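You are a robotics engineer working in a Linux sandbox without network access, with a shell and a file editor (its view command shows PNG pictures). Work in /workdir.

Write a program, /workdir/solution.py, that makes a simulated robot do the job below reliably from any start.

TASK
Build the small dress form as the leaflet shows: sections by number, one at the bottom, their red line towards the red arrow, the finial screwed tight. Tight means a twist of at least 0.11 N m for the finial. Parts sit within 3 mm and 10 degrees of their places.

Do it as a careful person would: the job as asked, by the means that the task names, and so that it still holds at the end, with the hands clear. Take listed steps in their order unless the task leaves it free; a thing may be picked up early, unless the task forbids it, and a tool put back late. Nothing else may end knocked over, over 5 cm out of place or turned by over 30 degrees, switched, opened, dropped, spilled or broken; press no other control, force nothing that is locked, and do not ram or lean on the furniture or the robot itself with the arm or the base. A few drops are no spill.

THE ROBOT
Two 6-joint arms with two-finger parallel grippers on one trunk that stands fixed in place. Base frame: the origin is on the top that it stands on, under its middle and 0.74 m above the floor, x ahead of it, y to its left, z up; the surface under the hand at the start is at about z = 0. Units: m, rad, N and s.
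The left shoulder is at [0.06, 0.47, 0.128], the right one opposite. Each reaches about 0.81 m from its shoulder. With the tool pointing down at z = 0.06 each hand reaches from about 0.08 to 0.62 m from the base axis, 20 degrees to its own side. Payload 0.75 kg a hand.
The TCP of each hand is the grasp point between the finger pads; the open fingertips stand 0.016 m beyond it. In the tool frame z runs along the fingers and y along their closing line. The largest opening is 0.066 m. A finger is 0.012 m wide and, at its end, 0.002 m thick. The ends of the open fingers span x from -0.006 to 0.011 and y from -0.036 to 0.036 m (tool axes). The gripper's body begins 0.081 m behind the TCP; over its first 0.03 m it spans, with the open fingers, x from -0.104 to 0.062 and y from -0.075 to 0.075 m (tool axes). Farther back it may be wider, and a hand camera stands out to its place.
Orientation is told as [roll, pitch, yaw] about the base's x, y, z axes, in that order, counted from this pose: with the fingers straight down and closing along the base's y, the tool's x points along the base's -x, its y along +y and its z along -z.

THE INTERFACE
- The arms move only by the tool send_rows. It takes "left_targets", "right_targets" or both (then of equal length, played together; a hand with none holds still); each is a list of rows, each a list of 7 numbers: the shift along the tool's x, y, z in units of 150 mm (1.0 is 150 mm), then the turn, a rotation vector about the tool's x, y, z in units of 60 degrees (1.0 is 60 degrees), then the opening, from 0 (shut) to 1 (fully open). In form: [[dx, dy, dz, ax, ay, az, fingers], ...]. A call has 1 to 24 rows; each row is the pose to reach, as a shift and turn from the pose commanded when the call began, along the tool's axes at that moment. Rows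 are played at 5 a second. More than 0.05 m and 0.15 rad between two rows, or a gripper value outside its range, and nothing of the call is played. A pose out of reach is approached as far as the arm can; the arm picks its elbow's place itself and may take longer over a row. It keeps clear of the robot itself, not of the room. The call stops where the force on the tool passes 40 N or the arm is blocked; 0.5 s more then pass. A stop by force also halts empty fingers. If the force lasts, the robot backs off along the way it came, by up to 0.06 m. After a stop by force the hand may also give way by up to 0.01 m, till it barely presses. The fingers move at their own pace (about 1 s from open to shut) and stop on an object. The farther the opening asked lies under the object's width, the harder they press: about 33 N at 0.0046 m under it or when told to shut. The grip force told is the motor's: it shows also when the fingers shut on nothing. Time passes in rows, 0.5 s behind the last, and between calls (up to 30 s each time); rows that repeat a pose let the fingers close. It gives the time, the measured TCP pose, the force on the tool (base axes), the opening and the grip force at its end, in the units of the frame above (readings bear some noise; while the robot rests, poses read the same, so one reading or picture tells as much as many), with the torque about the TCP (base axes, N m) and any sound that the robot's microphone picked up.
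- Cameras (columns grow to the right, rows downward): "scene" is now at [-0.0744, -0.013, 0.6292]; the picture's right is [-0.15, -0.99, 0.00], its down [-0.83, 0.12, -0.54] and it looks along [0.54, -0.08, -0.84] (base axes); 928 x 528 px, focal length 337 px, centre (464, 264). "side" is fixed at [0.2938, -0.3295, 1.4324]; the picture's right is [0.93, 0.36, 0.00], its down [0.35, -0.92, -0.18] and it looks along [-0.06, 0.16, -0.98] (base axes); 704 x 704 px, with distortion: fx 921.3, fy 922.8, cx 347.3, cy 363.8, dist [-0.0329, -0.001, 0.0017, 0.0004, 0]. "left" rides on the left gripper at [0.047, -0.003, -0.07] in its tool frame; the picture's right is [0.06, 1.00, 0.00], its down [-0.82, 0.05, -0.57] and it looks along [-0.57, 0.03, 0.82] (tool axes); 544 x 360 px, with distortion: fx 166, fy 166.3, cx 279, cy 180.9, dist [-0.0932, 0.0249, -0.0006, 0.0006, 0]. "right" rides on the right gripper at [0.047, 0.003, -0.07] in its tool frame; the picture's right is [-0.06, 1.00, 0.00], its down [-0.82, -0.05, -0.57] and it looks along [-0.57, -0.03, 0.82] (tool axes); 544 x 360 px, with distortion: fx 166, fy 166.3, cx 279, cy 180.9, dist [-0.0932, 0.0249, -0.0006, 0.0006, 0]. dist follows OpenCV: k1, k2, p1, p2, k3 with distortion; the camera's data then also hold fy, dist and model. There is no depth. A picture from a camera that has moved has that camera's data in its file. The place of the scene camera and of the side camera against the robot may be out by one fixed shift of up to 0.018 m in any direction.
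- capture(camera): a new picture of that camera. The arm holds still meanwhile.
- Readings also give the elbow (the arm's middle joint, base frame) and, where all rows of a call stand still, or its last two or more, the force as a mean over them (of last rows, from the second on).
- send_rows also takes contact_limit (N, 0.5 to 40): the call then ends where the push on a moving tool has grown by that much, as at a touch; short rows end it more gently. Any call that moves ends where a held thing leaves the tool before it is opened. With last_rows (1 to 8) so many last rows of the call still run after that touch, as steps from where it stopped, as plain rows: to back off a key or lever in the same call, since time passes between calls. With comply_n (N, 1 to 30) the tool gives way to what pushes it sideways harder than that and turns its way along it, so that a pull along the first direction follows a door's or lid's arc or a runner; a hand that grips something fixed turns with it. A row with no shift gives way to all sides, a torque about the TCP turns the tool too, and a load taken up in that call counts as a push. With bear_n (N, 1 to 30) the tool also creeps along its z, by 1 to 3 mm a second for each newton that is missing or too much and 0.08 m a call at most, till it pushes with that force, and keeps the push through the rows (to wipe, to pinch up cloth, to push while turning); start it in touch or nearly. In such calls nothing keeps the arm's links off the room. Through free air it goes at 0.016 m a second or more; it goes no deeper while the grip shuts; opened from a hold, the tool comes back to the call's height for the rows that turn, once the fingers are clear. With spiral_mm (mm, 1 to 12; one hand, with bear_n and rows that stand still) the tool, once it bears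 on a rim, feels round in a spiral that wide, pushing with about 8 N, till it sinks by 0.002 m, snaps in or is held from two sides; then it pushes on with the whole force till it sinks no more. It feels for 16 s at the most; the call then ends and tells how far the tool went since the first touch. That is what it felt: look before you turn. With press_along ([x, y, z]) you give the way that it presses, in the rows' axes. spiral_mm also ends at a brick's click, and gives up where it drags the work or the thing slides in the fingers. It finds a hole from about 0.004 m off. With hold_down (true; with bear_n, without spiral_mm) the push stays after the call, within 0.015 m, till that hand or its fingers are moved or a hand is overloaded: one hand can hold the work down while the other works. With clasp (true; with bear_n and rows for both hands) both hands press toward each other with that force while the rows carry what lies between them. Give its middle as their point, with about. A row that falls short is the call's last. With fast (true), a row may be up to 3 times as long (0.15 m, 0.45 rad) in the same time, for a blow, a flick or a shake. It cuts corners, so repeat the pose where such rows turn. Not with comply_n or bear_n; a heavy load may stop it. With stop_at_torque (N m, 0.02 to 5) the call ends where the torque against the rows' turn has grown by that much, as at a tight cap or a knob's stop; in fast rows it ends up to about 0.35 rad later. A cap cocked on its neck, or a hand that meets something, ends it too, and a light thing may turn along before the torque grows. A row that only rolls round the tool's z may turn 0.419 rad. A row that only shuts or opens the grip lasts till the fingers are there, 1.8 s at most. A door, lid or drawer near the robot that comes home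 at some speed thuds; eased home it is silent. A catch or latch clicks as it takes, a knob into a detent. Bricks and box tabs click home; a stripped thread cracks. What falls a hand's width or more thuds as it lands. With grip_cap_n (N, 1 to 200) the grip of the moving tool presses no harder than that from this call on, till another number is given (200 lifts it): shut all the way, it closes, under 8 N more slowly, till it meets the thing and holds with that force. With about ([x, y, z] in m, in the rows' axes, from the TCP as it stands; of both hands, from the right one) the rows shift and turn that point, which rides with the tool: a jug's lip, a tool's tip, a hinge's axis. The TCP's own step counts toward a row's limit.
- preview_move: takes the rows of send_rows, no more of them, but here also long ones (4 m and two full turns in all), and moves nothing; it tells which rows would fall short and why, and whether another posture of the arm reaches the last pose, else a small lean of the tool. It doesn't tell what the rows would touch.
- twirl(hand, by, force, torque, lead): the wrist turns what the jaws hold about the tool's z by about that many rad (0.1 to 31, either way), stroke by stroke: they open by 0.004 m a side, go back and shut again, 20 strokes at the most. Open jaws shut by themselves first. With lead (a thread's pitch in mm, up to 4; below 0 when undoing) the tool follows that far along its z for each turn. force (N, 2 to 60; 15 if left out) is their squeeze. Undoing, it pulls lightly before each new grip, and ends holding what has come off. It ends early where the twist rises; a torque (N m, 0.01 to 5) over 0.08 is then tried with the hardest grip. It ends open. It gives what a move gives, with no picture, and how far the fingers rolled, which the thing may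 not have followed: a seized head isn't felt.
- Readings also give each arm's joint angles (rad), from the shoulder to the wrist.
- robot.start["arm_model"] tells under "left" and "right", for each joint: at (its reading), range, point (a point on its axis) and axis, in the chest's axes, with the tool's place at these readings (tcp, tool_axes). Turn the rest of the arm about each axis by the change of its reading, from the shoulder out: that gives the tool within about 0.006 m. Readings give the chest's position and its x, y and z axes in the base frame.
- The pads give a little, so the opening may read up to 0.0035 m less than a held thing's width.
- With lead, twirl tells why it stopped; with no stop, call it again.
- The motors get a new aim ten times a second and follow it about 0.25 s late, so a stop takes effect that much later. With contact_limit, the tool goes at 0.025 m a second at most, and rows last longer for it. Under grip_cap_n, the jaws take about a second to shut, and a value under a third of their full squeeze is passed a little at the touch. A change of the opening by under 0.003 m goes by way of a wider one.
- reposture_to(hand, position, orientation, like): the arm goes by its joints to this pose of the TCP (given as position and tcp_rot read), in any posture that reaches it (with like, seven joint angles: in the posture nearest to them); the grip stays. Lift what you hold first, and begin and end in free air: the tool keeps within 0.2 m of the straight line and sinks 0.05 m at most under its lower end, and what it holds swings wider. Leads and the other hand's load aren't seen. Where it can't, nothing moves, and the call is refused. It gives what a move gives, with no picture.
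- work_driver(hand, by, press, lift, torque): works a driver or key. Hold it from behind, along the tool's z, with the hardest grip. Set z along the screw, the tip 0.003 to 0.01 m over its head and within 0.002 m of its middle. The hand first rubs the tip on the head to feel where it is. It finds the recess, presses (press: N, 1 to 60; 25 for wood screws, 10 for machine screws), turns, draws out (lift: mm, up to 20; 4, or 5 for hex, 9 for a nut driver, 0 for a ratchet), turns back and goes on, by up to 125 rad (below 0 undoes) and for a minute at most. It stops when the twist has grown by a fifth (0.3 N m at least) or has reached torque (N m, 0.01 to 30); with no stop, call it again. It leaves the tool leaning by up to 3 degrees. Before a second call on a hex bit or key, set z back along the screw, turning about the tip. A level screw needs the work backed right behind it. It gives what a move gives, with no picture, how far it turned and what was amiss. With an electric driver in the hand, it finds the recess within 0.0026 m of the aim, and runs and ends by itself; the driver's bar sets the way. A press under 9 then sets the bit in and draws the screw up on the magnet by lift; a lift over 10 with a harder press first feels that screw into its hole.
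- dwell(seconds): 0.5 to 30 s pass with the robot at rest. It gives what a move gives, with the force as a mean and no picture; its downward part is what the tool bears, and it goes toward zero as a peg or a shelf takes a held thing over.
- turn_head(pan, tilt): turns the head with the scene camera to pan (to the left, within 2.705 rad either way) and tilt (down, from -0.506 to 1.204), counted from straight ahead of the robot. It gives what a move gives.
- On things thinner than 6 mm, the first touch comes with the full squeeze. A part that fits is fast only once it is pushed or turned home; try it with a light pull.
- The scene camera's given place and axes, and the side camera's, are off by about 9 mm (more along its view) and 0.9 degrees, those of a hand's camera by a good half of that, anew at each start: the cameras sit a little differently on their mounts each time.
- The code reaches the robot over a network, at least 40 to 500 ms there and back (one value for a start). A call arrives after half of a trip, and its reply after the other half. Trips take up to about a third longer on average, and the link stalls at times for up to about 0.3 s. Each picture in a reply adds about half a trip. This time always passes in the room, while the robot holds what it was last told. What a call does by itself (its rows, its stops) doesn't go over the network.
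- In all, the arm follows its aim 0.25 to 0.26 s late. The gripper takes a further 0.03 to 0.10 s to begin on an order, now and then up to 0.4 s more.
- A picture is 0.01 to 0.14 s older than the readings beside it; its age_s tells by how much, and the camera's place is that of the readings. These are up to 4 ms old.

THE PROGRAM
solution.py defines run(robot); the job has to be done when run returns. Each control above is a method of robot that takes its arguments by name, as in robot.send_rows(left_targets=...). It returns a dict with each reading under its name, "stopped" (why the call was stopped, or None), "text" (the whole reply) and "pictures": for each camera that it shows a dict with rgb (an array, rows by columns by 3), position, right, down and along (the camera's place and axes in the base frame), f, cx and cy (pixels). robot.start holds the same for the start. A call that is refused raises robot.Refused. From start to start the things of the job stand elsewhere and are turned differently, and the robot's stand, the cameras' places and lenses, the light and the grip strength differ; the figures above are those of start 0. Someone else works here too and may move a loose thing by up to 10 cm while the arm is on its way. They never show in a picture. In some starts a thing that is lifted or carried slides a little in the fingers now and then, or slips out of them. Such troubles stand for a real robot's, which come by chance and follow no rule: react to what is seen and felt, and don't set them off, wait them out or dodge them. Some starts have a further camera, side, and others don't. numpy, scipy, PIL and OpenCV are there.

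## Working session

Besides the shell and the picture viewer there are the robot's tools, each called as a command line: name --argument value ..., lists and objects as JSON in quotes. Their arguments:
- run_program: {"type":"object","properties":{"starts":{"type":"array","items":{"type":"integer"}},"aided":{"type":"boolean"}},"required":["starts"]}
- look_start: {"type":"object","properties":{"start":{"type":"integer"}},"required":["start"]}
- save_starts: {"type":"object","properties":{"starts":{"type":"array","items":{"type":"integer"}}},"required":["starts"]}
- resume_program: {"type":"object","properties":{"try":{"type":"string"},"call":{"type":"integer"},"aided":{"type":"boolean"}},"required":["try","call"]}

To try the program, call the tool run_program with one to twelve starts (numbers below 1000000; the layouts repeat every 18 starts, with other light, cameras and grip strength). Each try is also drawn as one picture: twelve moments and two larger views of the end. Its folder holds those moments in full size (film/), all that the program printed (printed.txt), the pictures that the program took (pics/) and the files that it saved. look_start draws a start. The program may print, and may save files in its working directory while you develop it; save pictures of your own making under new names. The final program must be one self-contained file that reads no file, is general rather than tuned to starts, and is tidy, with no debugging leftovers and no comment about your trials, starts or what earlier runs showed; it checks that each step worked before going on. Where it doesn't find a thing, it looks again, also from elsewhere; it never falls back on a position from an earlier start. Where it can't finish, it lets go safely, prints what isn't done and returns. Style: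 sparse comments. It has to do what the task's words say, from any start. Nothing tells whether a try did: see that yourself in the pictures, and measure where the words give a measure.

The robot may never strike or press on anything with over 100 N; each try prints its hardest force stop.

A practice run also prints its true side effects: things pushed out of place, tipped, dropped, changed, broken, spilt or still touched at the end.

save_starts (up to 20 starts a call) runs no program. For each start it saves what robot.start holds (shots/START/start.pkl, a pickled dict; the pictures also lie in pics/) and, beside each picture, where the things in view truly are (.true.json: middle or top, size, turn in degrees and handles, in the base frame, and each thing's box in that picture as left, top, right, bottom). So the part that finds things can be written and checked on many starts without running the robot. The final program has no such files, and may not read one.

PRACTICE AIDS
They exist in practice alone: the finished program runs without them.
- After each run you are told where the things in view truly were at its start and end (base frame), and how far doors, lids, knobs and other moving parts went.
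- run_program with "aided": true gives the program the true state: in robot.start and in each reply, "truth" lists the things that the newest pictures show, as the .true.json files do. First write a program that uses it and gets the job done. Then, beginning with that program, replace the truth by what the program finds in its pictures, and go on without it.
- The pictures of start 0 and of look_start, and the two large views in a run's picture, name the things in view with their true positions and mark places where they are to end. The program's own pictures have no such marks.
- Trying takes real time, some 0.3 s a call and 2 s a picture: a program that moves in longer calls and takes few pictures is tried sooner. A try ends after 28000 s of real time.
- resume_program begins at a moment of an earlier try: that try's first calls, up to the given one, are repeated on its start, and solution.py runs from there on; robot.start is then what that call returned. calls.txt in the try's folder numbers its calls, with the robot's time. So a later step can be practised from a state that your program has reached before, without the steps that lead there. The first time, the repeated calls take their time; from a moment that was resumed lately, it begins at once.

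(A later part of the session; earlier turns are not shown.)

```bash
cd /workdir && sed -n 1,85p src/arm.py; cat src/see.py src/plan.py
```

```text
OPEN = 0.066
PAD = Pose([0.0035, 0, 0.008])
DEAD_BAND = np.array([2, 9, 6, 3, 3, 3]) / 1000


class Arm:
    """One arm: its kinematics, its calibration against the board, and its moves."""

    def __init__(self, robot, name, base):
        self.robot, self.name, self.base = robot, name, base
        self.side = 1 if name == 'left' else -1
        model = robot.start['arm_model'][name]
        shoulder, elbow, wrist, tcp = np.array([model['point'][k] for k in (1, 3, 5)] + [model['tcp']])
        self.shoulder = base(shoulder + robot.start['chest position'])
        self.lengths = norm(elbow - shoulder), norm(wrist - elbow), norm(tcp - wrist)
        self.limits = np.array(model['range'])[[0, 1, 3, 4, 5, 6]]
        outward = unit((wrist - shoulder) * [1, 1, 0])
        self.crook = np.arctan2((elbow - shoulder) @ outward, (elbow - shoulder)[2]) - model['at'][1]
        self.take(robot.start)
        self.aim, self.lead = self.read, np.zeros(6)
        self.opening = 1.0
        self.load = self.in_hand = self.first_gap = None
        self.mount = self.read.inv @ base @ View(robot.start['pictures'][name]).told
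        self.evidence = np.eye(self.sensitivity(self.read, self.read.p).shape[1])
        self.moments = np.zeros(len(self.evidence))
        self.errors = np.zeros(len(self.evidence))
        self.local = self.read.p, np.zeros(6)
        self.gains = 1.0

    def take(self, reply):
        get = lambda key: np.array(reply[f'{self.name}_{key}'], float)
        self.read = self.base @ Pose(get('position'), Rotation.from_euler('xyz', get('tcp_rot')).as_matrix() @ DOWN)
        self.force, self.torque, self.gap = get('force'), get('torque'), float(get('finger_gap'))
        self.reply = reply

    def chain(self, q):
        """Elbow, wrist, TCP, the forearm's axes and the tool's axes, for one or many joint sets."""
        q = np.asarray(q)
        upper = Rotation.from_euler('ZY', np.stack([q[..., 0], q[..., 1] + self.crook], -1))
        fore = Rotation.from_euler('ZY', np.stack([q[..., 0], q[..., 1] + q[..., 2]], -1))
        hand = fore * Rotation.from_euler('ZYZ', q[..., 3:])
        elbow = self.shoulder + upper.apply(Z * self.lengths[0])
        wrist = elbow + fore.apply(Z * self.lengths[1])
        return elbow, wrist, wrist + hand.apply(Z * self.lengths[2]), fore.as_matrix(), hand.as_matrix()

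    def joints(self, pose):
        a, b, c = self.lengths
        way = pose.p - c * pose.R[:, 2] - self.shoulder
        bend = np.arccos(np.clip((way @ way - a * a - b * b) / (2 * a * b), -1, 1))
        rise = np.arctan2(norm(way[:2]), way[2]) - np.arctan2(b * np.sin(bend), a + b * np.cos(bend))
        heading = np.arctan2(way[1], way[0])
        m = (rot(Z * heading) @ rot(Y * (rise + bend))).T @ pose.R
        return np.array([heading, rise - self.crook, bend + self.crook, np.arctan2(m[1, 2], m[0, 2]),
                         np.arccos(np.clip(m[2, 2], -1, 1)), np.arctan2(m[2, 1], -m[2, 0])])

    def slack(self, read):
        """How far the joints stay from their ends and from straight, in radians."""
        q = self.joints(read)
        return min((q - self.limits[:, 0]).min(), (self.limits[:, 1] - q).min(), q[2] - self.crook - 0.25, q[4] - 0.2)

    def axes(self, q):
        elbow, wrist, _, fore, hand = self.chain(q)
        bend = fore @ rot(Z * q[3])[:, 1]
        return (np.array([self.shoulder, self.shoulder, elbow, wrist, wrist, wrist]),
                np.array([Z, fore[:, 1], fore[:, 1], fore[:, 2], bend, hand[:, 2]]))

    def sensitivity(self, read, point):
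        """How the camera's mount, the base, joint offsets and sag each shift and turn a point of the hand."""
        at, axes = self.axes(self.joints(read))
        jacobian = np.c_[np.cross(axes, point - at), axes].T
        masses = (at[2], 0.9, 2), (at[3], 0.6, 3), ((at[3] + read.p) / 2, 0.7, 5)
        load = sum(dot(np.cross(c - at, -9.8 * m * Z), axes) * (np.arange(6) < n) for c, m, n in masses)
        return np.c_[np.kron(np.diag([0.004, 0.007]), read.R), np.eye(6)[:, :3] * [0.02, 0.02, 0.0005],
                     0.035 * jacobian, 0.004 * (jacobian * load)[:, 1:5]]

    def true_for(self, read):
        place, rest = self.local
        near = np.exp(-(norm(read.p - place) / 0.15) ** 2)
        return read + (self.sensitivity(read, read.p)[:, 6:] @ self.errors[6:] + near * rest)

    def reading_for(self, pose):
        read = pose
        for _ in range(2):
            read = read + (pose - self.true_for(read))
        return read
def sample(image, pixels):
    pixels = np.asarray(pixels, np.float32)
    values = cv2.remap(image, pixels.reshape(-1, pixels.shape[-2], 2), None, cv2.INTER_CUBIC)
    return np.maximum(values, 0).reshape(pixels.shape[:-1] + image.shape[2:])


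def contrast(a, b):
    """From 0 to 1, how much two colours differ."""
    change = np.log((a + 40) / (b + 40))
    size = norm(2.5 * change - 1.5 * change.mean(-1, keepdims=True))
    return size / (size + 0.3)


def likeness(colours):
    """How much the colours are like the wood, the cloth and the brown of the parts."""
    r, g, b = np.moveaxis(np.log(colours + 8), -1, 0)
    red, warm = colours[..., 0], r - b
    return np.array([ramp(warm, 0.42, 0.56) * ramp(red, 60, 100) * ramp(r - g, 0.5, 0.36),
                     ramp(warm, 0.37, 0.3) * ramp(r - g, -0.1, -0.03) * ramp(warm + red / 1200, 0.1, 0.18),
                     np.maximum(ramp(warm, 0.2, 0.45) * ramp(red, 110, 80), ramp(warm - 1.55 * (g - b), 0.04, 0.08))])


def evidence(view, pose, outline, reach, count):
    """How much an edge of the right kind shows at shifts of up to reach metres across each point of an outline."""
    points, tangents, kinds = outline(pose.inv(view.pose.p))
    pixels = view.project(pose(points))
    across = unit(view.project(pose(points + 1e-4 * tangents)) - pixels)[:, ::-1] * [1, -1]
    zoom = view.focal[0] / np.median(norm(pose(points) - view.pose.p))
    shifts = np.linspace(-reach, reach, count) * zoom
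    deep = max(1.7, 0.0025 * zoom)
    far_in, near_in, on, near_out, far_out = [sample(view.rgb, pixels[:, None] + across[:, None] * (shifts + k)[:, None])
                                              for k in (-deep, -0.9, 0, 0.9, deep)]
    table = contrast(near_in, near_out)
    for kind in set(kinds):
        mine = kinds == kind
        inside, outside = far_in[mine], far_out[mine]
        if kind <= BROWN:
            table[mine] *= (0.25 + 0.75 * likeness(inside)[kind]) * (1 - 0.6 * likeness(outside)[kind])
        elif kind == HOLE:
            table[mine] *= near_in[mine, :, 0] < near_out[mine, :, 0]
        elif kind == INK:
            darker = np.log((np.sqrt(inside * outside)[..., 0] + 20) / (on[mine, :, 0] + 20))
            table[mine] = darker / (np.abs(darker) + 0.25)
    return table * (np.minimum(far_in, far_out).sum(-1) > 0), points, across / (shifts[1] - shifts[0])


def fit_edges(sights, pose, spread, scopes=(1.0, 0.4)):
    """Moves a model till its edges lie on those of the pictures; gives how well it fits, and the pose.

    A sight is a view and the function that gives the model's outline.
    """
    random = np.random.default_rng(0)
    first, spread = pose, np.array(spread, float)
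    for scope in scopes:
        tables, slopes = [], []
        for view, outline in sights:
            table, points, across = evidence(view, pose, outline, scope * (0.004 + 2.5 * max(*spread[:3], 0.002)), 101)
            shifted = np.array([view.project((pose + step / 100)(points)) for step in np.diag(spread)])
            slopes.append(100 * dot(shifted - view.project(pose(points)), across))
            tables.append(table)
        table, slope = np.vstack(tables), np.hstack(slopes)
        table[:, [0, -1]] = 0
        moved = (pose - first) / np.maximum(spread, 1e-3)
        middle, cover = np.zeros(6), np.eye(6) * scope ** 2
        for _ in range(16):
            steps = random.multivariate_normal(middle, cover, 400)
            fits = table[np.arange(len(table)), np.clip(steps @ slope + 50.5, 0, 100).astype(int)].mean(1)
            fits -= 0.002 * norm(steps + moved) ** 2
            best = steps[np.argsort(-fits)[:24]]
            middle, cover = best.mean(0), 0.2 * cover + 0.8 * (best - middle).T @ (best - middle) / len(best)
        pose = pose + middle * spread
    return fits.max(), pose


def rough_fit(sights, pose, reach):
    return np.mean([evidence(view, pose, outline, reach, 5)[0].max(1).mean() for view, outline in sights])


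def fit_held(sights, pose, spread, pad, step):
    """As fit_edges, for a thing between the finger pads, where it may have slid, or swung about the closing line."""
    slides = np.linspace(-0.012, 0.012, 5)
    poses = [pad @ Pose([x, 0, z], rot(Y * swing * DEG)) @ pad.inv @ pose
             for swing in range(-60, 61, step) for x in slides for z in slides]
    poses.sort(key=lambda other: -rough_fit(sights, other, 0.003))
    kept = fit_edges(sights, pose, spread)
    slipped = max((fit_edges(sights, other, spread) for other in poses[:4]), key=lambda fit: fit[0])
    return slipped if slipped[0] > kept[0] + 0.02 else kept


def blur(image, size):
    return cv2.GaussianBlur(image.astype(np.float32), (0, 0), size)


def peaks(view, level, strength):
    """The places on a level where a function of the picture, seen from above in steps of 2 mm, is strongest."""
    places = np.stack(np.meshgrid(np.arange(-0.4, 0.4, 0.002), np.arange(-0.7, 0.7, 0.002), [level]), -1)[:, :, 0]
    value = strength(sample(view.rgb, view.project(places)))
    found = (value == ndimage.maximum_filter(value, 21)) & (value > 0.3)
    found &= norm(places - view.pose.p) < 3 * view.pose.p[2] + 0.1
    middles = []
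    for row, column in np.argwhere(found)[np.argsort(-value[found])]:
        near = np.s_[max(row - 16, 0):row + 17, max(column - 16, 0):column + 17]
        labels = ndimage.label(value[near] > 0.7 * value[row, column])[0]
        middles.append(places[near][labels == labels[min(row, 16), min(column, 16)]].mean(0))
    return middles


def find_fixture(view, outline, turn, poses):
    """The best of some rough upright poses of an outline, fitted, or None."""
    poses = sorted(poses, key=lambda pose: -rough_fit([(view, outline)], pose, 0.003))
    fits = [fit_edges([(view, outline)], pose, [0.004, 0.004, 0, 0, 0, turn]) for pose in poses[:4]]
    quality, pose = max(fits, key=lambda fit: fit[0], default=(0, None))
    LOG['q'] = [f[0] for f in fits]  #D
    return pose if quality > 0.33 else None


def find_foot(view):
    def arrow(colours):
        return blur(ramp(colours[..., 0] / (colours[..., 1] + 8), 1.6, 2.2), 2) * blur(colours[..., 1] < 100, 8)
    return find_fixture(view, foot_edges, 0.1, [upright(spot, yaw * DEG) @ Pose([0, 0.035, 0.022])
                                                for spot in peaks(view, MAT + FOOT - 0.022, arrow)[:4]
                                                for yaw in range(0, 360, 10)])


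def find_holder(view):
    def block(colours):
        wood = likeness(colours)[WOOD]
        return 2 * (blur(wood, 4) - blur(wood, 12))
    return find_fixture(view, holder_edges, 0, [upright(spot + [x, y, -HOLDER / 2])
                                                for spot in peaks(view, MAT + HOLDER / 2, block) if floor(spot)
                                                for x in np.linspace(-0.012, 0.012, 5) for y in (-0.005, 0, 0.005)])


def find_leaflet(view, brightness):
    """The ends of the leaflet's lower edge, or None."""
    white = (blur(view.rgb, 1).min(2) > brightness).astype(np.uint8)
    labels, count = ndimage.label(cv2.morphologyEx(white, cv2.MORPH_CLOSE, np.ones((9, 9), np.uint8)))
    sizes = np.bincount(labels.ravel(), white.ravel())
    if sizes.max() < 3000:
        return None
    places = view.on_level(np.argwhere(labels == sizes.argmax())[:, ::-1], 0)
    outward = max(rot(np.outer(np.arange(-15, 16) * DEG, Z))[:, :, 0],
                  key=lambda way: np.sum(places @ way < (places @ way).min() + 0.01))
    edge = places[places @ outward < (places @ outward).min() + 0.015]
    ends = edge[[edge[:, 1].argmin(), edge[:, 1].argmax()]] - 0.01 * outward
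    return list(ends) if 0.4 < norm(ends[1] - ends[0]) < 0.47 else None


def spots(view, part):
    """Places, on a level through the part, where a picture may show a part of its sort."""
    def holed(colours):
        red = colours[..., 0] + 10
        dark = 1 - blur(red, 1.6) / cv2.morphologyEx(red, cv2.MORPH_CLOSE, np.ones((11, 11)))
        return 2.5 * dark * blur(likeness(colours)[WOOD if part.digit else CLOTH] * (red > 110), 4)

    def lump(colours):
        like = likeness(colours)[part.side] * ramp(colours[..., 0] / (colours[..., 1] + 8), 2.1, 1.7)
        return np.maximum(2 * (blur(like, 4) - blur(like, 12)), 2 * holed(colours) * (part.side == CLOTH))
    return peaks(view, 0.031, holed) if part.digit else peaks(view, 0.02, lump)


def rests(part, axes, eye, spot):
    """The ways in which a part seen at a spot may rest: on the board, on the table, or across the edge."""
    points = part.mesh.reshape(-1, 3) @ axes.T
    depth = -points[:, 2].min()
    axis = np.argmax(np.abs(spot[:2]) - BOARD)
    out = np.eye(3)[axis] * np.sign(spot[axis])
    extent = (points[points[:, 2] < 0.002 - depth] @ out).max()
    slope = MAT / max(extent + max(spot @ out - BOARD[axis], 0.004), 0.015)
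    for height, tilt, least, most in ((MAT, 0, -1, 0.005), (0, 0, extent - 0.005, 1),
                                      (slope * extent, np.arctan(slope), -0.005, extent + 0.003)):
        rest = Pose(Z * (height + depth), rot(np.cross(Z, out) * tilt) @ axes)
        rest += eye + (spot - eye) * (rest(part.mark) - eye)[2] / (spot - eye)[2] - rest(part.mark)
        if least < rest.p @ out - BOARD[axis] < most:
            yield rest


def refit(views, part, pose, doubt):
    """The fit of a resting part near a pose; odd ways of resting count a little less."""
    askew = abs(wrap(pose.tilt, np.pi / 2)) > 3 * DEG
    spread = [doubt, doubt] + ([0.0015, 0.07, 0.07] if askew else [0.0004, 0.008, 0.008]) + [doubt * 40]
    quality, pose = fit_edges([(view, part.outline) for view in views], pose, spread)
    return quality - 0.015 * askew - 0.015 * (pose.tilt > 0.8), pose


def match(views, part, spot, least=0.3):
    """The best fit of a part at a spot of the first view, as (quality, pose)."""
    if part.digit:
        turns = rot(np.outer(np.arange(0, 360, 15) * DEG, Z))
    else:
        turns = [np.eye(3), *rot(np.outer(np.arange(0, 180 if part.bore else 360, 30) * DEG, Z)) @ rot(Y * np.pi / 2)]
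    rough = [(rough_fit([(view, part.outline) for view in views], rest, 0.002), rest)
             for axes in turns for rest in rests(part, axes, views[0].pose.p, spot)]
    poses = [pose for quality, pose in sorted(rough, key=lambda fit: -fit[0]) if quality > least * 0.7]
    chosen = [pose for pose in poses if pose.tilt < 0.8][:3] + [pose for pose in poses if pose.tilt > 0.8][:5]
    return max((refit(views, part, pose, 0.004) for pose in chosen), key=lambda fit: fit[0], default=(0, None))


def find_parts(view, parts, taken):
    """Those of the parts that a picture shows beside some known obstacles, as {part: (quality, pose)}."""
    places, fits, found = {}, [], {}
    for part in parts:
        sort = bool(part.digit), part.side
        if sort not in places:
            places[sort] = [spot for spot in spots(view, part)
                            if distance(np.linspace(spot - 0.004 * Z, view.pose.p, 80)[:40], taken).min() > -0.003][:24]
        fits += [(*match([view], part, spot), part) for spot in places[sort]
                 if sum(norm(spot - mirage) < 0.03 for mirage in part.mirages) < 2]
    LOG['fits'] = [(q, p.p, p.R, part.name) for q, p, part in fits if p]  #D
    for quality, pose, part in sorted(fits, key=lambda fit: -fit[0] - 0.1 * bool(fit[2].digit)):
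        if quality > 0.3 and part not in found and all(
                norm(pose.p - other.p) > 0.45 * (part.width + rival.width) for rival, (_, other) in found.items()):
            found[part] = quality, pose
    return found


def find_strays(view, taken):
    """Obstacles for whatever covers the mat besides the known ones."""
    places = np.array(list(itertools.product(np.arange(-0.13, 0.131, 0.01), np.arange(-0.42, 0.421, 0.01), [MAT])))
    places = places[sample(blur(view.green, 2), view.project(places)) < 0.1]
    sight = np.linspace(places, view.pose.p, 160)[:80]
    return [post(place, place, 0.01, 0.035) for place in places[distance(sight, taken).min(0) > 0.005]]
def block(*spans):
    return np.array(list(itertools.product(*[np.linspace(a, b, int((b - a) / 18) + 2) for a, b in spans]))) / 1000


HAND = np.vstack([block((-20, 20), (-75, 75), (-110, -81)), block((35, 62), (-14, 14), (-100, -73)),
                  block((-105, -88), (-21, 21), (-130, -96)), block((-80, -30), (-21, 21), (-140, -105)),
                  block((-35, 35), (-40, 40), (-190, -120))])
FINGER = np.array([(x, y, z) for z in range(16, -80, -12) for y in (0, 7 - z / 4)
                   for x in (-5 + z / 6, 13 - z / 3.5)]) / 1000


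def post(a, b, radius, top):
    """An obstacle: all that lies within a radius of a level segment and below a top."""
    return [*a[:2], *b[:2], radius, top]


def distance(points, posts):
    """From each point to the nearest obstacle."""
    least = np.full(points.shape[:-1], 1.0)
    for ax, ay, bx, by, radius, top in posts:
        x, y, u, v = points[..., 0] - ax, points[..., 1] - ay, bx - ax, by - ay
        share = np.clip((x * u + y * v) / (u * u + v * v + 1e-9), 0, 1)
        least = np.minimum(least, np.maximum(np.hypot(x - share * u, y - share * v) - radius, points[..., 2] - top))
    return least


def footprint(part, pose):
    points = pose(part.cloud)
    middle = points.mean(0)
    axes = np.linalg.svd((points - middle)[:, :2], full_matrices=False)[2]
    long, short = np.abs((points - middle)[:, :2] @ axes.T).max(0)
    half = axes[0] * max(long - short, 0)
    return post(middle[:2] - half, middle[:2] + half, short + 0.002, points[:, 2].max())


def slope(right, left):
    """The leaflet as obstacles, from the ends of its lower edge."""
    along = unit(np.subtract(left, right))
    back = np.cross(along, Z)
    return [post(right + 0.02 * along + back * depth, left - 0.02 * along + back * depth, 0.03, top)
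            for depth, top in zip(np.linspace(0.03, 0.16, 6), np.minimum(np.arange(1, 7) * 0.054, 0.27))]


def pedestal(arm):
    """The room round an arm's own base that the robot keeps its hand out of."""
    return [post(arm.shoulder, arm.shoulder, 0.115, 0.085), post(arm.shoulder, arm.shoulder, 0.065, 0.175)]


def floor(points):
    return np.where((np.abs(points[..., :2]) < BOARD).all(-1), MAT, 0.0)


def hand_points(gap):
    finger = FINGER + Y * gap / 2
    return np.vstack([HAND, finger, finger * [1, -1, 1]])


def off_floor(pose):
    """A hand pose, raised as far as needed for the open fingertips to clear the board and the table."""
    tips = pose(block((-2, 8.5), (-35, 35), (16, 16)))
    return pose + Z * max((floor(tips) - tips[:, 2]).max() + 0.0005, 0)


def clearance(arm, q, posts, gap=OPEN, carried=None, ground=0.01):
    """The room around the arm for each joint set; the table counts as farther off by ground."""
    elbow, wrist, tcp, _, axes = arm.chain(np.atleast_2d(q))
    cloud = hand_points(gap) if carried is None else np.vstack([hand_points(gap), carried])
    points = np.einsum('kij,nj->kni', axes, cloud) + tcp[:, None]
    links = np.concatenate([np.linspace(elbow, wrist, 10, axis=1), (elbow + arm.shoulder)[:, None] / 2], 1)
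    return np.min([distance(points, posts).min(1), (points[..., 2] - floor(points)).min(1) + ground,
                   distance(links, posts).min(1) - 0.04,
                   distance(points, pedestal(arm)).min(1) + 0.015], axis=0)


def passable(arm, poses, posts, gap=OPEN):
    """The least room along a row of nearby poses; below zero where the joints cannot follow it."""
    for read in map(arm.reading_for, poses):
        if arm.slack(read) < 0.03 or distance(read(hand_points(gap)), pedestal(arm)).min() < 0:
            return -1.0
    q = np.array([arm.joints(pose) for pose in poses])
    return clearance(arm, q, posts, gap).min() if np.abs(np.diff(q, axis=0)).max(initial=0) < 1.5 else -1.0


def route(arm, goal, posts):
    """Joint sets that lead to a true pose with room to spare."""
    start, end = arm.joints(arm.pose), arm.joints(goal)
    carried = arm.load and arm.in_hand(arm.load.cloud)
    room = lambda q: clearance(arm, q, posts, arm.gap, carried, 0.0)
    first, last = room([start, end])
    pace = np.array([0.4, 0.4, 0.35, 0.15, 0.2, 0.1])

    def lifted(pose, rise, pull):
        return arm.joints(pose + (Z * rise + (arm.shoulder - pose.p) * [pull, pull, 0]))

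    def shortfall(stops):
        q = np.vstack([np.linspace(a, b, int(norm((b - a) * pace) / 0.015) + 2) for a, b in zip(stops, stops[1:])])
        gone = np.r_[0, np.cumsum(norm(np.diff(q, axis=0) * pace))]
        wanted = np.minimum(np.minimum(first + 0.1 * gone, last + 0.1 * (gone[-1] - gone)) - 0.003, 0.025)
        return (wanted - room(q)).max()

    random = np.random.default_rng(0)
    routes = [[start, end]]
    for _ in range(150):
        a, b = [lifted(pose, random.uniform(0, 0.2), random.uniform(-0.1, 0.5)) for pose in (arm.pose, goal)]
        between = a + (b - a) * random.uniform(0, 1, 6)
        stops = [[a], [b], [a, b], [between], [a, between, b]][random.integers(5)]
        if all((q > arm.limits[:, 0] + 0.15).all() and (q < arm.limits[:, 1] - 0.15).all()
               and q[2] > arm.crook + 0.35 and q[4] > 0.3 for q in stops):
            routes.append([start, *stops, end])
    best = 0.015, None
    for stops in sorted(routes, key=lambda stops: norm(np.diff(stops, axis=0) * pace).sum()):
        best = min(best, (shortfall(stops), stops), key=lambda b: b[0])
        if best[0] <= 0:
            break
    if best[0] > 0: note('route shortfall', best[0], first, last)  #D
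    if best[1] is None:
        raise Trouble(f'there is no free way for the {arm.name} arm')
    shifts = np.linspace(arm.joints(arm.read) - start, arm.joints(arm.reading_for(goal)) - end, len(best[1]))
    return best[1] + shifts
```

```bash
cd /workdir && cat src/bench.py src/x0.py src/x4.py build.py g.sh sm.sh
```

```text
def raised(pose, rise):
    return pose + Z * rise


def alike(part, pose, before):
    """The pose of a part; a round one is turned about its axis to lie as near as it can to an earlier pose."""
    normal = np.cross(before.R[:, 2], pose.R[:, 2])
    swing = rot(unit(normal) * np.arctan2(norm(normal), before.R[:, 2] @ pose.R[:, 2]))
    return pose if part.digit else Pose(pose.p, swing @ before.R)


class Bench:
    """What stands where, and how the arms get about in it."""

    def __init__(self, robot):
        self.robot = robot
        self.parts = kit()
        self.pole, self.finial = self.parts[0], self.parts[-1]
        self.arms, self.built, self.strays = [], [], []
        self.leaflet = slope([BOARD[0] + 0.03, -0.35, 0], [BOARD[0] + 0.03, 0.35, 0])
        self.base = self.head = self.pan = self.socket = self.holder = None

    def seat(self, part):
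        """Where a part belongs."""
        below = self.parts[1:self.parts.index(part)]
        return raised(self.socket, part.height / 2 + (-SOCKET if part is self.pole else sum(p.height for p in below)))

    def posts(self, without=()):
        found = [post(self.base.p - 0.1 * X, self.base.p - 0.04 * X, 0.05, 0.5), *self.leaflet]
        if self.socket:
            mouth = self.socket.p
            found += [post(mouth, mouth, 0.068, mouth[2] - 0.02), post(mouth, mouth, 0.022, mouth[2])]
        if self.holder:
            found.append(post(self.holder.p, self.holder.p, 0.022, MAT + HOLDER))
        return found + [footprint(part, part.pose) for part in self.parts if part.pose and part not in without]

    def route(self, arm, pose):
        others = [post(other.shoulder, other.pose.p, 0.08, 0.7) for other in self.arms if other is not arm]
        return route(arm, pose, self.posts() + others)

    def go(self, arm, pose, **options):
        arm.sweep(self.route(arm, pose), **options)

    def park(self, but=None):
        for arm in self.arms:
            home = tool((arm.shoulder + [0.24, 0.03 * arm.side, 0]) * [1, 1, 0] + 0.22 * Z, -arm.side * 45 * DEG)
            if arm is not but and norm(arm.pose.p - home.p) > 0.05:
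                self.go(arm, home, rest=0)

    def scene(self, pan=0.0):
        turned, self.pan = pan != self.pan, pan
        if turned:
            self.robot.turn_head(pan=pan, tilt=1.1)
        view = View(self.robot.capture(camera='scene')['pictures']['scene'])
        self.base = self.base or find_board(view)
        if self.base:
            view.pose = (self.head or self.base) @ view.told
            fit = fit_board(view) if turned or not self.head else fit_grid(view)
            if fit:
                view.pose, self.head = fit[0], fit[0] @ view.told.inv
        keep_view('scene', view)  #D
        return view

    def find_fixtures(self):
        for pan in 0.0, 0.7, -0.7:
            view = self.scene(pan)
            if self.head:
                self.socket, self.holder = find_foot(view) or self.socket, find_holder(view) or self.holder
            if self.holder:
                self.pole.pose, self.pole.views = raised(self.holder, POLE / 2), [view]
            if self.socket and self.holder:
                return view

    def begin(self):
        if not self.arms:
            self.find_fixtures()
            if not self.head:
                raise Trouble('the board is not to be seen')
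            self.arms = [Arm(self.robot, name, self.base) for name in ('left', 'right')]
            for arm in self.arms:
                arm.look(self.robot.start['pictures'][arm.name], search=6 * DEG)
        self.park()
        view = self.find_fixtures()
        if not view:
            raise Trouble('the foot or the pole is not to be seen')
        edge = find_leaflet(view, 185) or find_leaflet(view, 170) or find_leaflet(view, 155)
        if edge:
            self.leaflet = slope(*edge)
        note('socket', fp(self.socket), 'holder', fp(self.holder), 'leaflet', edge and [fmt(e) for e in edge])  #D
        self.survey(view)
        for arm in self.arms[::-1]:
            self.park(but=arm)
            self.calibrate(arm)

    def calibrate(self, arm):
        for x, y, z, heading, lean in ((-0.03, 0.32, 0.13, -70, 0), (-0.05, 0.3, 0.13, 90, 0), (-0.03, 0.3, 0.13, 180, 0),
                                       (-0.07, 0.2, 0.12, 90, 45), (-0.07, 0.03, 0.12, 90, 45), (-0.06, 0.03, 0.28, 90, 48)):
            pose = tool([x, y * arm.side, z], -arm.side * heading * DEG, lean * DEG)
            if passable(arm, [pose], self.posts()) > 0.02:
                self.go(arm, pose)
                arm.look(search=6 * DEG)

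    def watch_foot(self, view):
        """Follows the foot, and what is built on it, if it has shifted."""
        sights = [(view, lambda eye: foot_edges(eye, bare=False))]
        quality, pose = fit_edges(sights, self.socket, [0.003, 0.003, 0, 0, 0, 0.05])
        if quality < 0.5:
            quality, pose = fit_edges(sights, find_foot(view) or pose, [0.003, 0.003, 0, 0, 0, 0.05])
        if quality > 0.5 and norm((pose - self.socket) * [1, 1, 1, 0, 0, 0.05]) > 0.0013:
            note('FOOT MOVED %.2f' % quality, fmt(pose - self.socket), fp(pose), ft('foot'))  #D
            for part in self.built:
                part.pose = pose @ self.socket.inv @ part.pose
            self.socket = pose

    def survey(self, view):
        """Finds the loose parts that are not, or no longer, where they were thought to be."""
        if self.pole not in self.built and not self.pole.pose:
            self.find_pole(view)
        loose = [part for part in self.parts[1:] if part not in self.built]
        overall = view.pose.p[2] > 0.45
        unsure = [part for part in loose if not part.pose or overall and refit([view], part, part.pose, 0.002)[0] < 0.42]
        for part, (quality, pose) in find_parts(view, unsure, self.posts(unsure)).items():
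            note('survey', part.name, '%.2f' % quality, fe(part, pose))  #D
            if quality > (0.45 if part.digit else 0.5):
                part.found_at(pose)
                part.views = [view]
        if overall:
            self.strays = find_strays(view, self.posts())
            if len(self.strays) > 8: note('strays', len(self.strays), [p.name for p in loose if not p.pose])  #D

    def find_pole(self, view):
        quality, pose = fit_edges([(view, pole_edges(0.06, POLE))], self.holder, [0.002, 0.002, 0, 0.02, 0.02, 0])
        note('pole in holder? %.2f' % quality, ft('pole'))  #D
        if quality > 0.4:
            self.pole.pose, self.pole.views = raised(self.holder, POLE / 2), [view]

    def lookouts(self):
        """Views from ever more places."""
        self.park()
        for pan in 0.0, 0.7, -0.7:
            yield self.scene(pan)
        for arm in self.arms:
            for x, y in (0.06, 0.5), (0.08, 0.32), (0.06, 0.14), (-0.15, 0.14), (-0.08, 0.34):
                pose = tool([x, y * arm.side, 0.16], -arm.side * 90 * DEG, -10 * DEG)
                if passable(arm, [pose], self.posts()) > 0.02:
                    self.go(arm, pose)
                    yield arm.look()
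            yield self.scene()
            self.park()

    def search(self, part):
        for view in self.lookouts():
            self.survey(view)
            if part.pose:
                return
        part.mirages = []
        raise Trouble(f'the {part.name} is not to be found')

    def inspect(self, arm, part):
        """Has a close look at a part; its pose is None if it is not there."""
        view, before = arm.look(), part.pose
        LOG['views'][-1]['what'] = ('inspect', part.name)  #D
        part.views = part.views[:1] + part.views[1:][-1:] + [view]
        if part is self.pole:
            _, self.holder = fit_edges([(v, holder_edges) for v in part.views], self.holder, [0.002, 0.002, 0, 0, 0, 0])
            part.pose = raised(self.holder, POLE / 2)
            return
        if not view.fitted:
            arm.steer_by(view, part)
        joint, pose = match(part.views, part, before(part.mark))
        quality, close = refit([view], part, pose or before, 0.002)
        note('inspect', part.name, '%.2f %.2f' % (joint, quality), fe(part, pose), 'own', fe(part, close))  #D
        if pose and quality > 0.35 and norm(close.p - pose.p) < 0.004:
            part.found_at(pose)
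            part.pose = alike(part, part.pose, before)
        else:
            part.pose = None
            part.mirages.append(before.p)

    def view_form(self):
        """Views of the form from a hand's camera and from the scene camera."""
        views = []
        arm = min(self.arms, key=lambda arm: norm(arm.pose.p - self.socket.p))
        pose = tool(self.socket.p + [0, 0.08 * arm.side, 0.24], -arm.side * 90 * DEG, 36 * DEG)
        if passable(arm, [pose], self.posts()) > 0.01:
            self.go(arm, pose)
            views.append(arm.look())
        self.park()
        views.append(self.scene())
        self.watch_foot(views[-1])
        return views

    def seated(self, part):
        """Looks whether a part is in its place, the finial anywhere on its thread, and keeps the books on it."""
        play = THREAD / 2 * (part is self.finial)
        views, seat = self.view_form(), raised(self.seat(part), play)
        LOG['views'][-1]['what'] = LOG['views'][-2]['what'] = ('placed', part.name)  #D
        if part is self.pole:
            quality, pose = fit_edges([(view, pole_edges(0.04, POLE)) for view in views], raised(self.socket, -SOCKET),
                                      [0, 0, 0, 0.02, 0.02, 0])
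            pose = pose @ Pose(Z * POLE / 2)
        else:
            quality, pose = fit_edges([(view, part.outline) for view in views], seat, [0.002, 0.002, 0.003, 0, 0, 0.1])
        pose = alike(part, pose, seat)
        miss = pose - seat
        note('PLACED', part.name, '%.2f' % quality, fmt(miss), 'true', fe(part, seat, -1), 'pole', ft('pole'))  #D
        there = quality > 0.3 and abs(miss[2]) < 0.005 + play and abs(miss[5]) < 12 * DEG
        self.built = self.parts[:self.parts.index(part) + there]
        part.pose, self.pole.views = pose if there else None, views
        self.survey(views[-1])
        return there
plain_run = run
def run(robot):
    import traceback
    try: plain_run(robot)
    except Exception: traceback.print_exc(file=__import__('sys').stdout)
    finally: dump(); print((' ' * 250 + '\n') * 9 + '.')
def run(robot):
    global GRIP
    robot = Spy(robot); job = Job(robot); job.begin()
    for rep in range(2):
        for k, cfgs in ((7, ((13, 200), (10.5, 200), (10.5, 16))), (1, ((13, 200), (17.5, 200), (17.5, 16))), (5, ((13, 200), (18.5, 200), (18.5, 16)))):
            part = job.parts[k + 1]
            for h, GRIP in cfgs:
                part.hold[2] = h / 1000 - part.height / 2
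                try:
                    arm = job.fetch(part); out = []
                    def rec(): out.append('%.1f%s' % (arm.gap * 1e3, fe(part, arm.held, -1)))
                    rec()
                    top = raised(job.socket, 0.27) @ arm.in_hand.inv
                    job.go(arm, top); rec()
                    arm.line(raised(top, -0.04), top, raised(top, -0.1), speed=0.03); rec()
                    note('RESULT', k, h, GRIP, '%.1f' % (arm.first_gap * 1e3), *out)
                    arm.in_hand = arm.in_hand
                    job.free_hand(arm)
                except Trouble as t:
                    note('RESULT', k, h, GRIP, t); job.recover()
import sys,re,os,glob,pickle,base64
# build.py [final] files...   env CP=run,start,call embeds a checkpoint
args=sys.argv[1:]; final=args[0]=='final'
if final: args=args[1:]
txt='\n\n'.join(open(f'src/{a}.py').read().strip('\n')+'\n' for a in args)
if final: txt=''.join(l for l in txt.splitlines(True) if not l.rstrip().endswith('#D'))
elif os.environ.get('CP'):
    r,s,c=os.environ['CP'].split(',')
    cp=pickle.load(open(glob.glob(f'runs/{int(r):03d}_start{s}*/log.pkl')[0],'rb'))['cp'][int(c)]
    txt+='\nimport base64\nCP = pickle.loads(base64.b64decode(%r))\n'%base64.b64encode(pickle.dumps(cp))
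else: txt+='\nCP = None\n'
open(os.environ.get('OUT','solution.py'),'w').write(txt)
compile(txt,'s','exec')
#!/bin/bash
# g.sh RUN START [from] [to]
grep -v "settle\|look \[\|^ *$" runs/$(printf %03d $1)_start$2/printed.txt | sed -n "/${3:-.}/,/${4:-ZZZZ}/p" | cut -c1-${W:-200}
#!/bin/bash
for d in runs/$(printf %03d $1)_start*; do s=${d##*start}; echo "== $s $(grep -c ' stroke ' $d/printed.txt) strokes; last: $(grep ' stroke ' $d/printed.txt | tail -n +22 | awk '{printf "%s/%s/%s ", $6,$7,$11}') squeezes $(grep -c squeeze $d/printed.txt)"; grep "Trying\|heard\|FOOT\|Stopped\|no longer\|Traceback\|Error\|dragged\|rejected\|shortfall" $d/printed.txt | cut -c1-140 | uniq -c -f3 | head -${N:-8}; done
```

```bash
cd /workdir && sed -n 1,250p src/job.py
```

```text
LEANS = 42, 48, 56
GRIP, TIGHT = 200, 0.11
FEELS = (0, 0), (0, 0), (1, 0), (-1, 0), (0, 1), (0, -1)


def grasp(part, turn, lean):
    """A hand pose in the part's frame, from angles in degrees."""
    return tool(part.hold, turn * DEG, lean * DEG) @ PAD.inv


class Job(Bench):
    """The steps of the leaflet."""

    def __init__(self, robot):
        super().__init__(robot)
        self.slack_thread, self.idle_twists = THREAD, []

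    def room_to_fit(self, arm, part, hand):
        """The least room for a hand on the way down to a part's seat."""
        seat = self.seat(part)
        rise = 0.04 if part is self.pole else self.socket.p[2] - SOCKET + POLE + 0.05 - seat.p[2]
        return passable(arm, [raised(seat @ hand, r) for r in np.linspace(0, rise, 6)], self.posts([part, *self.parts[1:]]))

    def fitting_grasp(self, arm, part):
        """The turn and lean with which an arm can bring a part to its seat, or None."""
        turn = 180 * (self.socket.inv(arm.shoulder)[0] > 0)
        for lean in [54] if part in (self.pole, self.finial) else LEANS:
            if self.room_to_fit(arm, part, grasp(part, turn, lean)) > 0.012:
                return turn, lean

    def can_pick(self, arm, part, hand, room=0.003):
        return passable(arm, [hand, raised(hand, 0.025), raised(hand, 0.05)], self.posts([part]), part.gap) > room

    def free_spots(self, arm, part, axes):
        """Poses in which the part would rest on the board, turned about the vertical from some axes."""
        posts, height = self.posts([part]) + self.strays, MAT - (part.cloud @ axes[2]).min()
        spots = [Pose([x, y * arm.side, height], rot(Z * turn * DEG) @ axes) for x in np.arange(-0.09, 0.1, 0.03)
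                 for y in np.arange(-0.06, 0.37, 0.03) for turn in range(-180, 180, 20)]
        best = Pose(self.socket.p + Y * arm.side * 0.15, axes)
        spots.sort(key=lambda spot: norm((spot - best) * [1, 1, 0, 0, 0, 0.12]))
        return (spot for spot in spots if distance(spot(part.cloud), posts).min() > 0.015)

    def grasps(self, arm, part, pose, leans):
        """The grasps with which an arm can lift a part from a pose, as (turn, hand pose in the part's frame)."""
        sideways = np.arctan2(pose.R[2, 1], pose.R[2, 0]) / DEG
        turns = ((0, 180) if part.digit else (-90, 0, 90, 180) if part is self.pole else
                 (sideways, sideways + 180) if pose.tilt > 10 * DEG else range(0, 360, 15))
        for lean in leans:
            hands = [(turn, grasp(part, turn, lean)) for turn in turns]
            if part is not self.pole:
                hands.sort(key=lambda h: norm(arm.joints(pose @ h[1])[[3, 5]]))
            for turn, hand in hands:
                if self.can_pick(arm, part, pose @ hand):
                    yield turn, hand

    def plans(self, part):
        """Ways to get on with a part, as (action, arm, hand pose in the part's frame, where to take it or None)."""
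        arms = sorted(self.arms, key=lambda arm: norm(arm.shoulder - part.pose.p))
        for arm in arms:
            fitting = self.fitting_grasp(arm, part)
            if not fitting:
                continue
            if part.pose.tilt < 4 * DEG:
                for turn, hand in self.grasps(arm, part, part.pose, sorted({fitting[1], LEANS[-1]})):
                    if turn == fitting[0] or not part.digit:
                        yield self.pick, arm, hand, None
            spots = (spot for spot in self.free_spots(arm, part, self.socket.R)
                     if part is not self.pole and self.can_pick(arm, part, spot @ grasp(part, *fitting), 0.01))
            spots = list(itertools.islice(spots, 12))
            for turn, hand in self.grasps(arm, part, part.pose, (0, 15, -15, 30, -34, 45, -45, 56)):
                swivel = upright(0 * Z, 0 if part.digit else (fitting[0] - turn) * DEG)
                spot = next((spot for spot in spots if self.can_pick(arm, part, spot @ swivel @ hand)), None)
                if spot:
                    yield self.pick, arm, hand, spot @ swivel
        leans = (90, -90, 70, -70, 110, -110) if part.pose.tilt > 0.8 else (0, 15, -15, 30, -34, 45)
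        for arm in arms:
            for turn, hand in self.grasps(arm, part, part.pose, leans):
                spot = self.resting_spot(arm, part, hand)
                if spot:
                    yield self.pick, arm, hand, spot
        if part.digit:
            yield from self.drags(arms[0], part)

    def drags(self, arm, part):
        """Plans to draw a section that no hand can grip into the open, with a fingertip in its hole."""
        posts, points = self.posts([part]), part.pose(part.cloud)
        least = min(distance(points, posts).min(), 0.004) - 0.001
        for length, angle in itertools.product((0.04, 0.07, 0.1), range(0, 360, 30)):
            step = length * rot(Z * angle * DEG)[0]
            if (distance(np.linspace(points, points + step, 6), posts).min() < least
                    or part.pose.p[2] < part.height / 2 + 0.003 and floor(points + step).any()
                    or not all(any(self.grasps(arm, part, part.pose + step * share, (0, 30))) for share in (0.5, 1))):
                continue
            hands = [tool(part.pose(part.mark) - 0.006 * Z, heading * DEG, lean * DEG) @ Pose([corner, 0, 0.016]).inv
                     for lean, corner in ((30, 0.0085), (-30, -0.002)) for heading in range(0, 360, 30)]
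            for hand in sorted(hands, key=lambda hand: -hand.R[:, 2] @ step):
                if passable(arm, [raised(hand, 0.05), hand, hand + step, raised(hand + step, 0.05)], posts) > 0:
                    yield self.drag, arm, part.pose.inv @ hand, part.pose + step

    def resting_spot(self, arm, part, hand):
        """Where a hand can lay a part down: upright if the hand holds it from above, else tipped or on its side."""
        axes = upright(0 * Z, -arm.side * 90 * DEG - np.arctan2(-hand.R[0, 1], hand.R[1, 1])).R
        excess = np.pi - hand.tilt - LEANS[-1] * DEG
        hinge = unit(np.cross(Z, axes @ hand.R[:, 2]))
        if part is self.pole or excess > 12 * DEG and not part.digit:
            axes = rot(hinge * np.pi / 2) @ axes
            axes = rot(Z * (arm.side * np.pi / 2 - np.arctan2(axes[1, 2], axes[0, 2]))) @ axes
        elif excess > 0:
            axes = rot(hinge * excess) @ axes
        spots = (spot for spot in self.free_spots(arm, part, axes) if self.can_pick(arm, part, off_floor(spot @ hand)))
        return max(itertools.islice(spots, 60), default=None,
                   key=lambda spot: min(distance(spot(part.cloud), self.posts([part])).min(), 0.035))

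    def fetch(self, part):
        """Takes a part up as it must be held at the pole, setting it down to grip it anew where needed."""
        for _ in range(8):
            if not part.pose:
                self.search(part)
            before = part.pose
            for action, arm, hand, spot in itertools.islice(self.plans(part), 60):
                self.park(but=arm)
                target = before @ hand
                with contextlib.suppress(Trouble):
                    route = self.route(arm, target + self.approach(part, target) * -0.05)
                    if arm.reaches(route, [target, target + 0.005 * unit(arm.shoulder - target.p), target]):
                        break
                note('rejected', arm.name, 'lean %.0f' % (180 - hand.tilt / DEG))  #D
            else:
                raise Lost(f'no hand can get at the {part.name}')
            note('plan', part.name, fp(part.pose), arm.name, 'lean %.0f' % (180 - hand.tilt / DEG), action.__name__, fp(spot))  #D
            arm.sweep(route)
            self.inspect(arm, part)
            if (part.pose and norm((part.pose - before) * [1, 1, 1, 0.06, 0.06, 0.06]) < 0.012
                    and self.can_pick(arm, part, part.pose @ hand, -0.002)):
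                action(arm, part, hand, spot)
                if arm.load:
                    return arm
        raise Trouble(f'the {part.name} could not be gripped')

    def approach(self, part, target):
        """The way that a hand comes at a part: level at the standing pole, else from above."""
        return unit(target.R[:, 2] * [1, 1, 0]) if part is self.pole and part.pose.tilt < 0.5 else -Z

    def pick(self, arm, part, hand, spot):
        target = off_floor(part.pose @ hand)
        way = self.approach(part, target)
        arm.opening = part.gap / OPEN
        arm.line(target + way * -0.028, speed=0.06)
        arm.settle(target + way * -0.028, 0.002 if part.digit else 0.004, way=way)
        arm.line(target, speed=0.04, free=False)
        if (target.p - arm.pose.p) @ way > 0.007:
            state(arm, 'blocked', fmt(target - arm.pose))  #D
            raise Trouble(f'the fingers do not get round the {part.name}')
        arm.settle(target, 0.002, way=way)
        arm.grip(0, grip_cap_n=GRIP)
        miss = (part.pose(hand.p) - arm.pose.p) @ target.R
        arm.load, arm.in_hand, arm.first_gap, part.pose = part, hand.inv + miss * [1, 0, 1], arm.gap, None
        note('gripped %.1f' % (arm.gap * 1e3), fmt(miss), fe(part, arm.held))  #D
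        if not arm.holding:
            raise Trouble(f'the grip on the {part.name} failed')
        arm.line(raised(arm.pose, 0.05), speed=0.06, rest=0)
        fault(self, 'lifted', arm, part)  #D
        if spot:
            self.set_down(arm, spot)

    def drag(self, arm, part, hand, spot):
        target, step = part.pose @ hand, (spot.p - part.pose.p) * [1, 1, 0]
        arm.grip(0.001)
        arm.line(raised(target, 0.015), speed=0.06)
        arm.settle(raised(target, 0.015), 0.002)
        part.pose = None
        arm.line(target, target + step, speed=0.025, free=False)
        note('dragged', ft(TN[part.name]), arm.force)  #D
        arm.line(raised(target + step, 0.06))
        arm.grip(OPEN)

    def let_go(self, arm, pose, gap=OPEN):
        arm.grip(gap)
        part, arm.load = arm.load, None
        part.pose, part.last_seen, part.views = pose, pose or part.last_seen, []

    def set_down(self, arm, spot):
        target = off_floor(spot @ arm.in_hand.inv)
        self.go(arm, raised(target, 0.035), rest=1)
        arm.line(raised(target, -0.003), speed=0.04, free=False)
        note('set down', fmt(arm.held - spot), fe(arm.load, arm.held))  #D
        if (arm.pose - target)[2] > 0.008:
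            self.strays.append(footprint(arm.load, spot))
            raise Trouble(f'the {arm.load.name} does not come down on the board')
        self.let_go(arm, spot, arm.load.gap)
        arm.line(raised(target, 0.05), rest=0)
        arm.opening = 1.0

    def face(self, arm, part):
        """Counts the turn of a held part that has no front from the side on which the arm stands."""
        turn = np.arctan2(-arm.in_hand.R[1, 0], arm.in_hand.R[1, 1])
        arm.in_hand = arm.in_hand @ upright(0 * Z, turn - self.fitting_grasp(arm, part)[0] * DEG)

    def measure_hold(self, arm):
        """Measures how a part sits in the fingers; gives the scene camera's view."""
        part, own, scene = arm.load, arm.look(), self.scene()
        LOG['views'][-1]['what'] = LOG['views'][-2]['what'] = ('above', part.name); LOG['views'][-1]['held'] = arm.held.p, arm.held.R  #D
        if part is self.pole:
            end, ends = Pose(-Z * POLE / 2), [(own, pole_edges(0, 0.045)), (scene, pole_edges(0.003, 0.045))]
            quality, seen = fit_held([*ends, (scene, pole_edges(0.08, POLE))], arm.held @ end,
                                     [0.002, 0.004, 0.004, 0.02, 0.02, 0], arm.pose @ PAD, 2)
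            seen = seen @ end.inv
        else:
            quality, seen = fit_held([(own, part.outline), (scene, part.outline)], arm.held,
                                     [0.001, 0.003, 0.003, 0.06, 0.02, 0.03], arm.pose @ PAD, 10)
            seen = alike(part, seen, arm.held)
        note('in hand %.2f' % quality, fmt(seen - arm.held), 'err', fe(part, seen), 'gap %.1f' % (arm.gap * 1e3))  #D
        if not arm.holding or quality < 0.22:
            raise Trouble(f'the {part.name} is not to be seen in the fingers')
        arm.in_hand = arm.pose.inv @ seen
        return scene

    def check_hold(self, arm):
        """As measure_hold, and makes sure that the part can still be fitted as it is held."""
        part, scene = arm.load, self.measure_hold(arm)
        self.watch_foot(scene)
        slid = norm((arm.in_hand.inv @ PAD).p - part.hold) > 0.008 or arm.held.tilt > 8 * DEG
        slid |= abs(arm.gap - arm.first_gap) > 0.0018
        if slid and part is not self.pole or self.room_to_fit(arm, part, arm.in_hand.inv) < 0.002:
            raise Trouble(f'the {part.name} has slipped in the fingers')
        return scene

    def plant(self, arm):
        end = lambda: arm.in_hand @ Pose(-Z * POLE / 2)
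        depth = lambda: (self.socket - arm.pose @ end())[2]
        self.go(arm, raised(self.socket, 0.04) @ end().inv, rest=0)
        for x, y in FEELS:
            arm.line(raised(self.socket, 0.025) @ end().inv)
            self.check_hold(arm)
            if arm.held.tilt > 4 * DEG:
                continue
            mouth = self.socket + np.array([x, y, 0]) * 0.0012
            arm.line(raised(mouth, 0.015) @ end().inv, raised(mouth, 0.005) @ end().inv, speed=0.03)
            arm.settle(raised(mouth, 0.004), 0.0008, end())
            arm.line(raised(mouth, -0.01) @ end().inv, speed=0.015, free=False)
            state(arm, 'probe', fmt(arm.pose @ end() - self.socket))  #D
            if depth() > 0.004:
                arm.line(raised(mouth, -SOCKET - 0.005) @ end().inv, speed=0.02, free=False)
                state(arm, 'push', fmt(arm.pose @ end() - self.socket))  #D
                if depth() > SOCKET - 0.007:
                    return
        raise Trouble('the pole does not go into the foot')

    def find_tip(self, views):
        """The pole's upper end; the pole has some play in the foot."""
```

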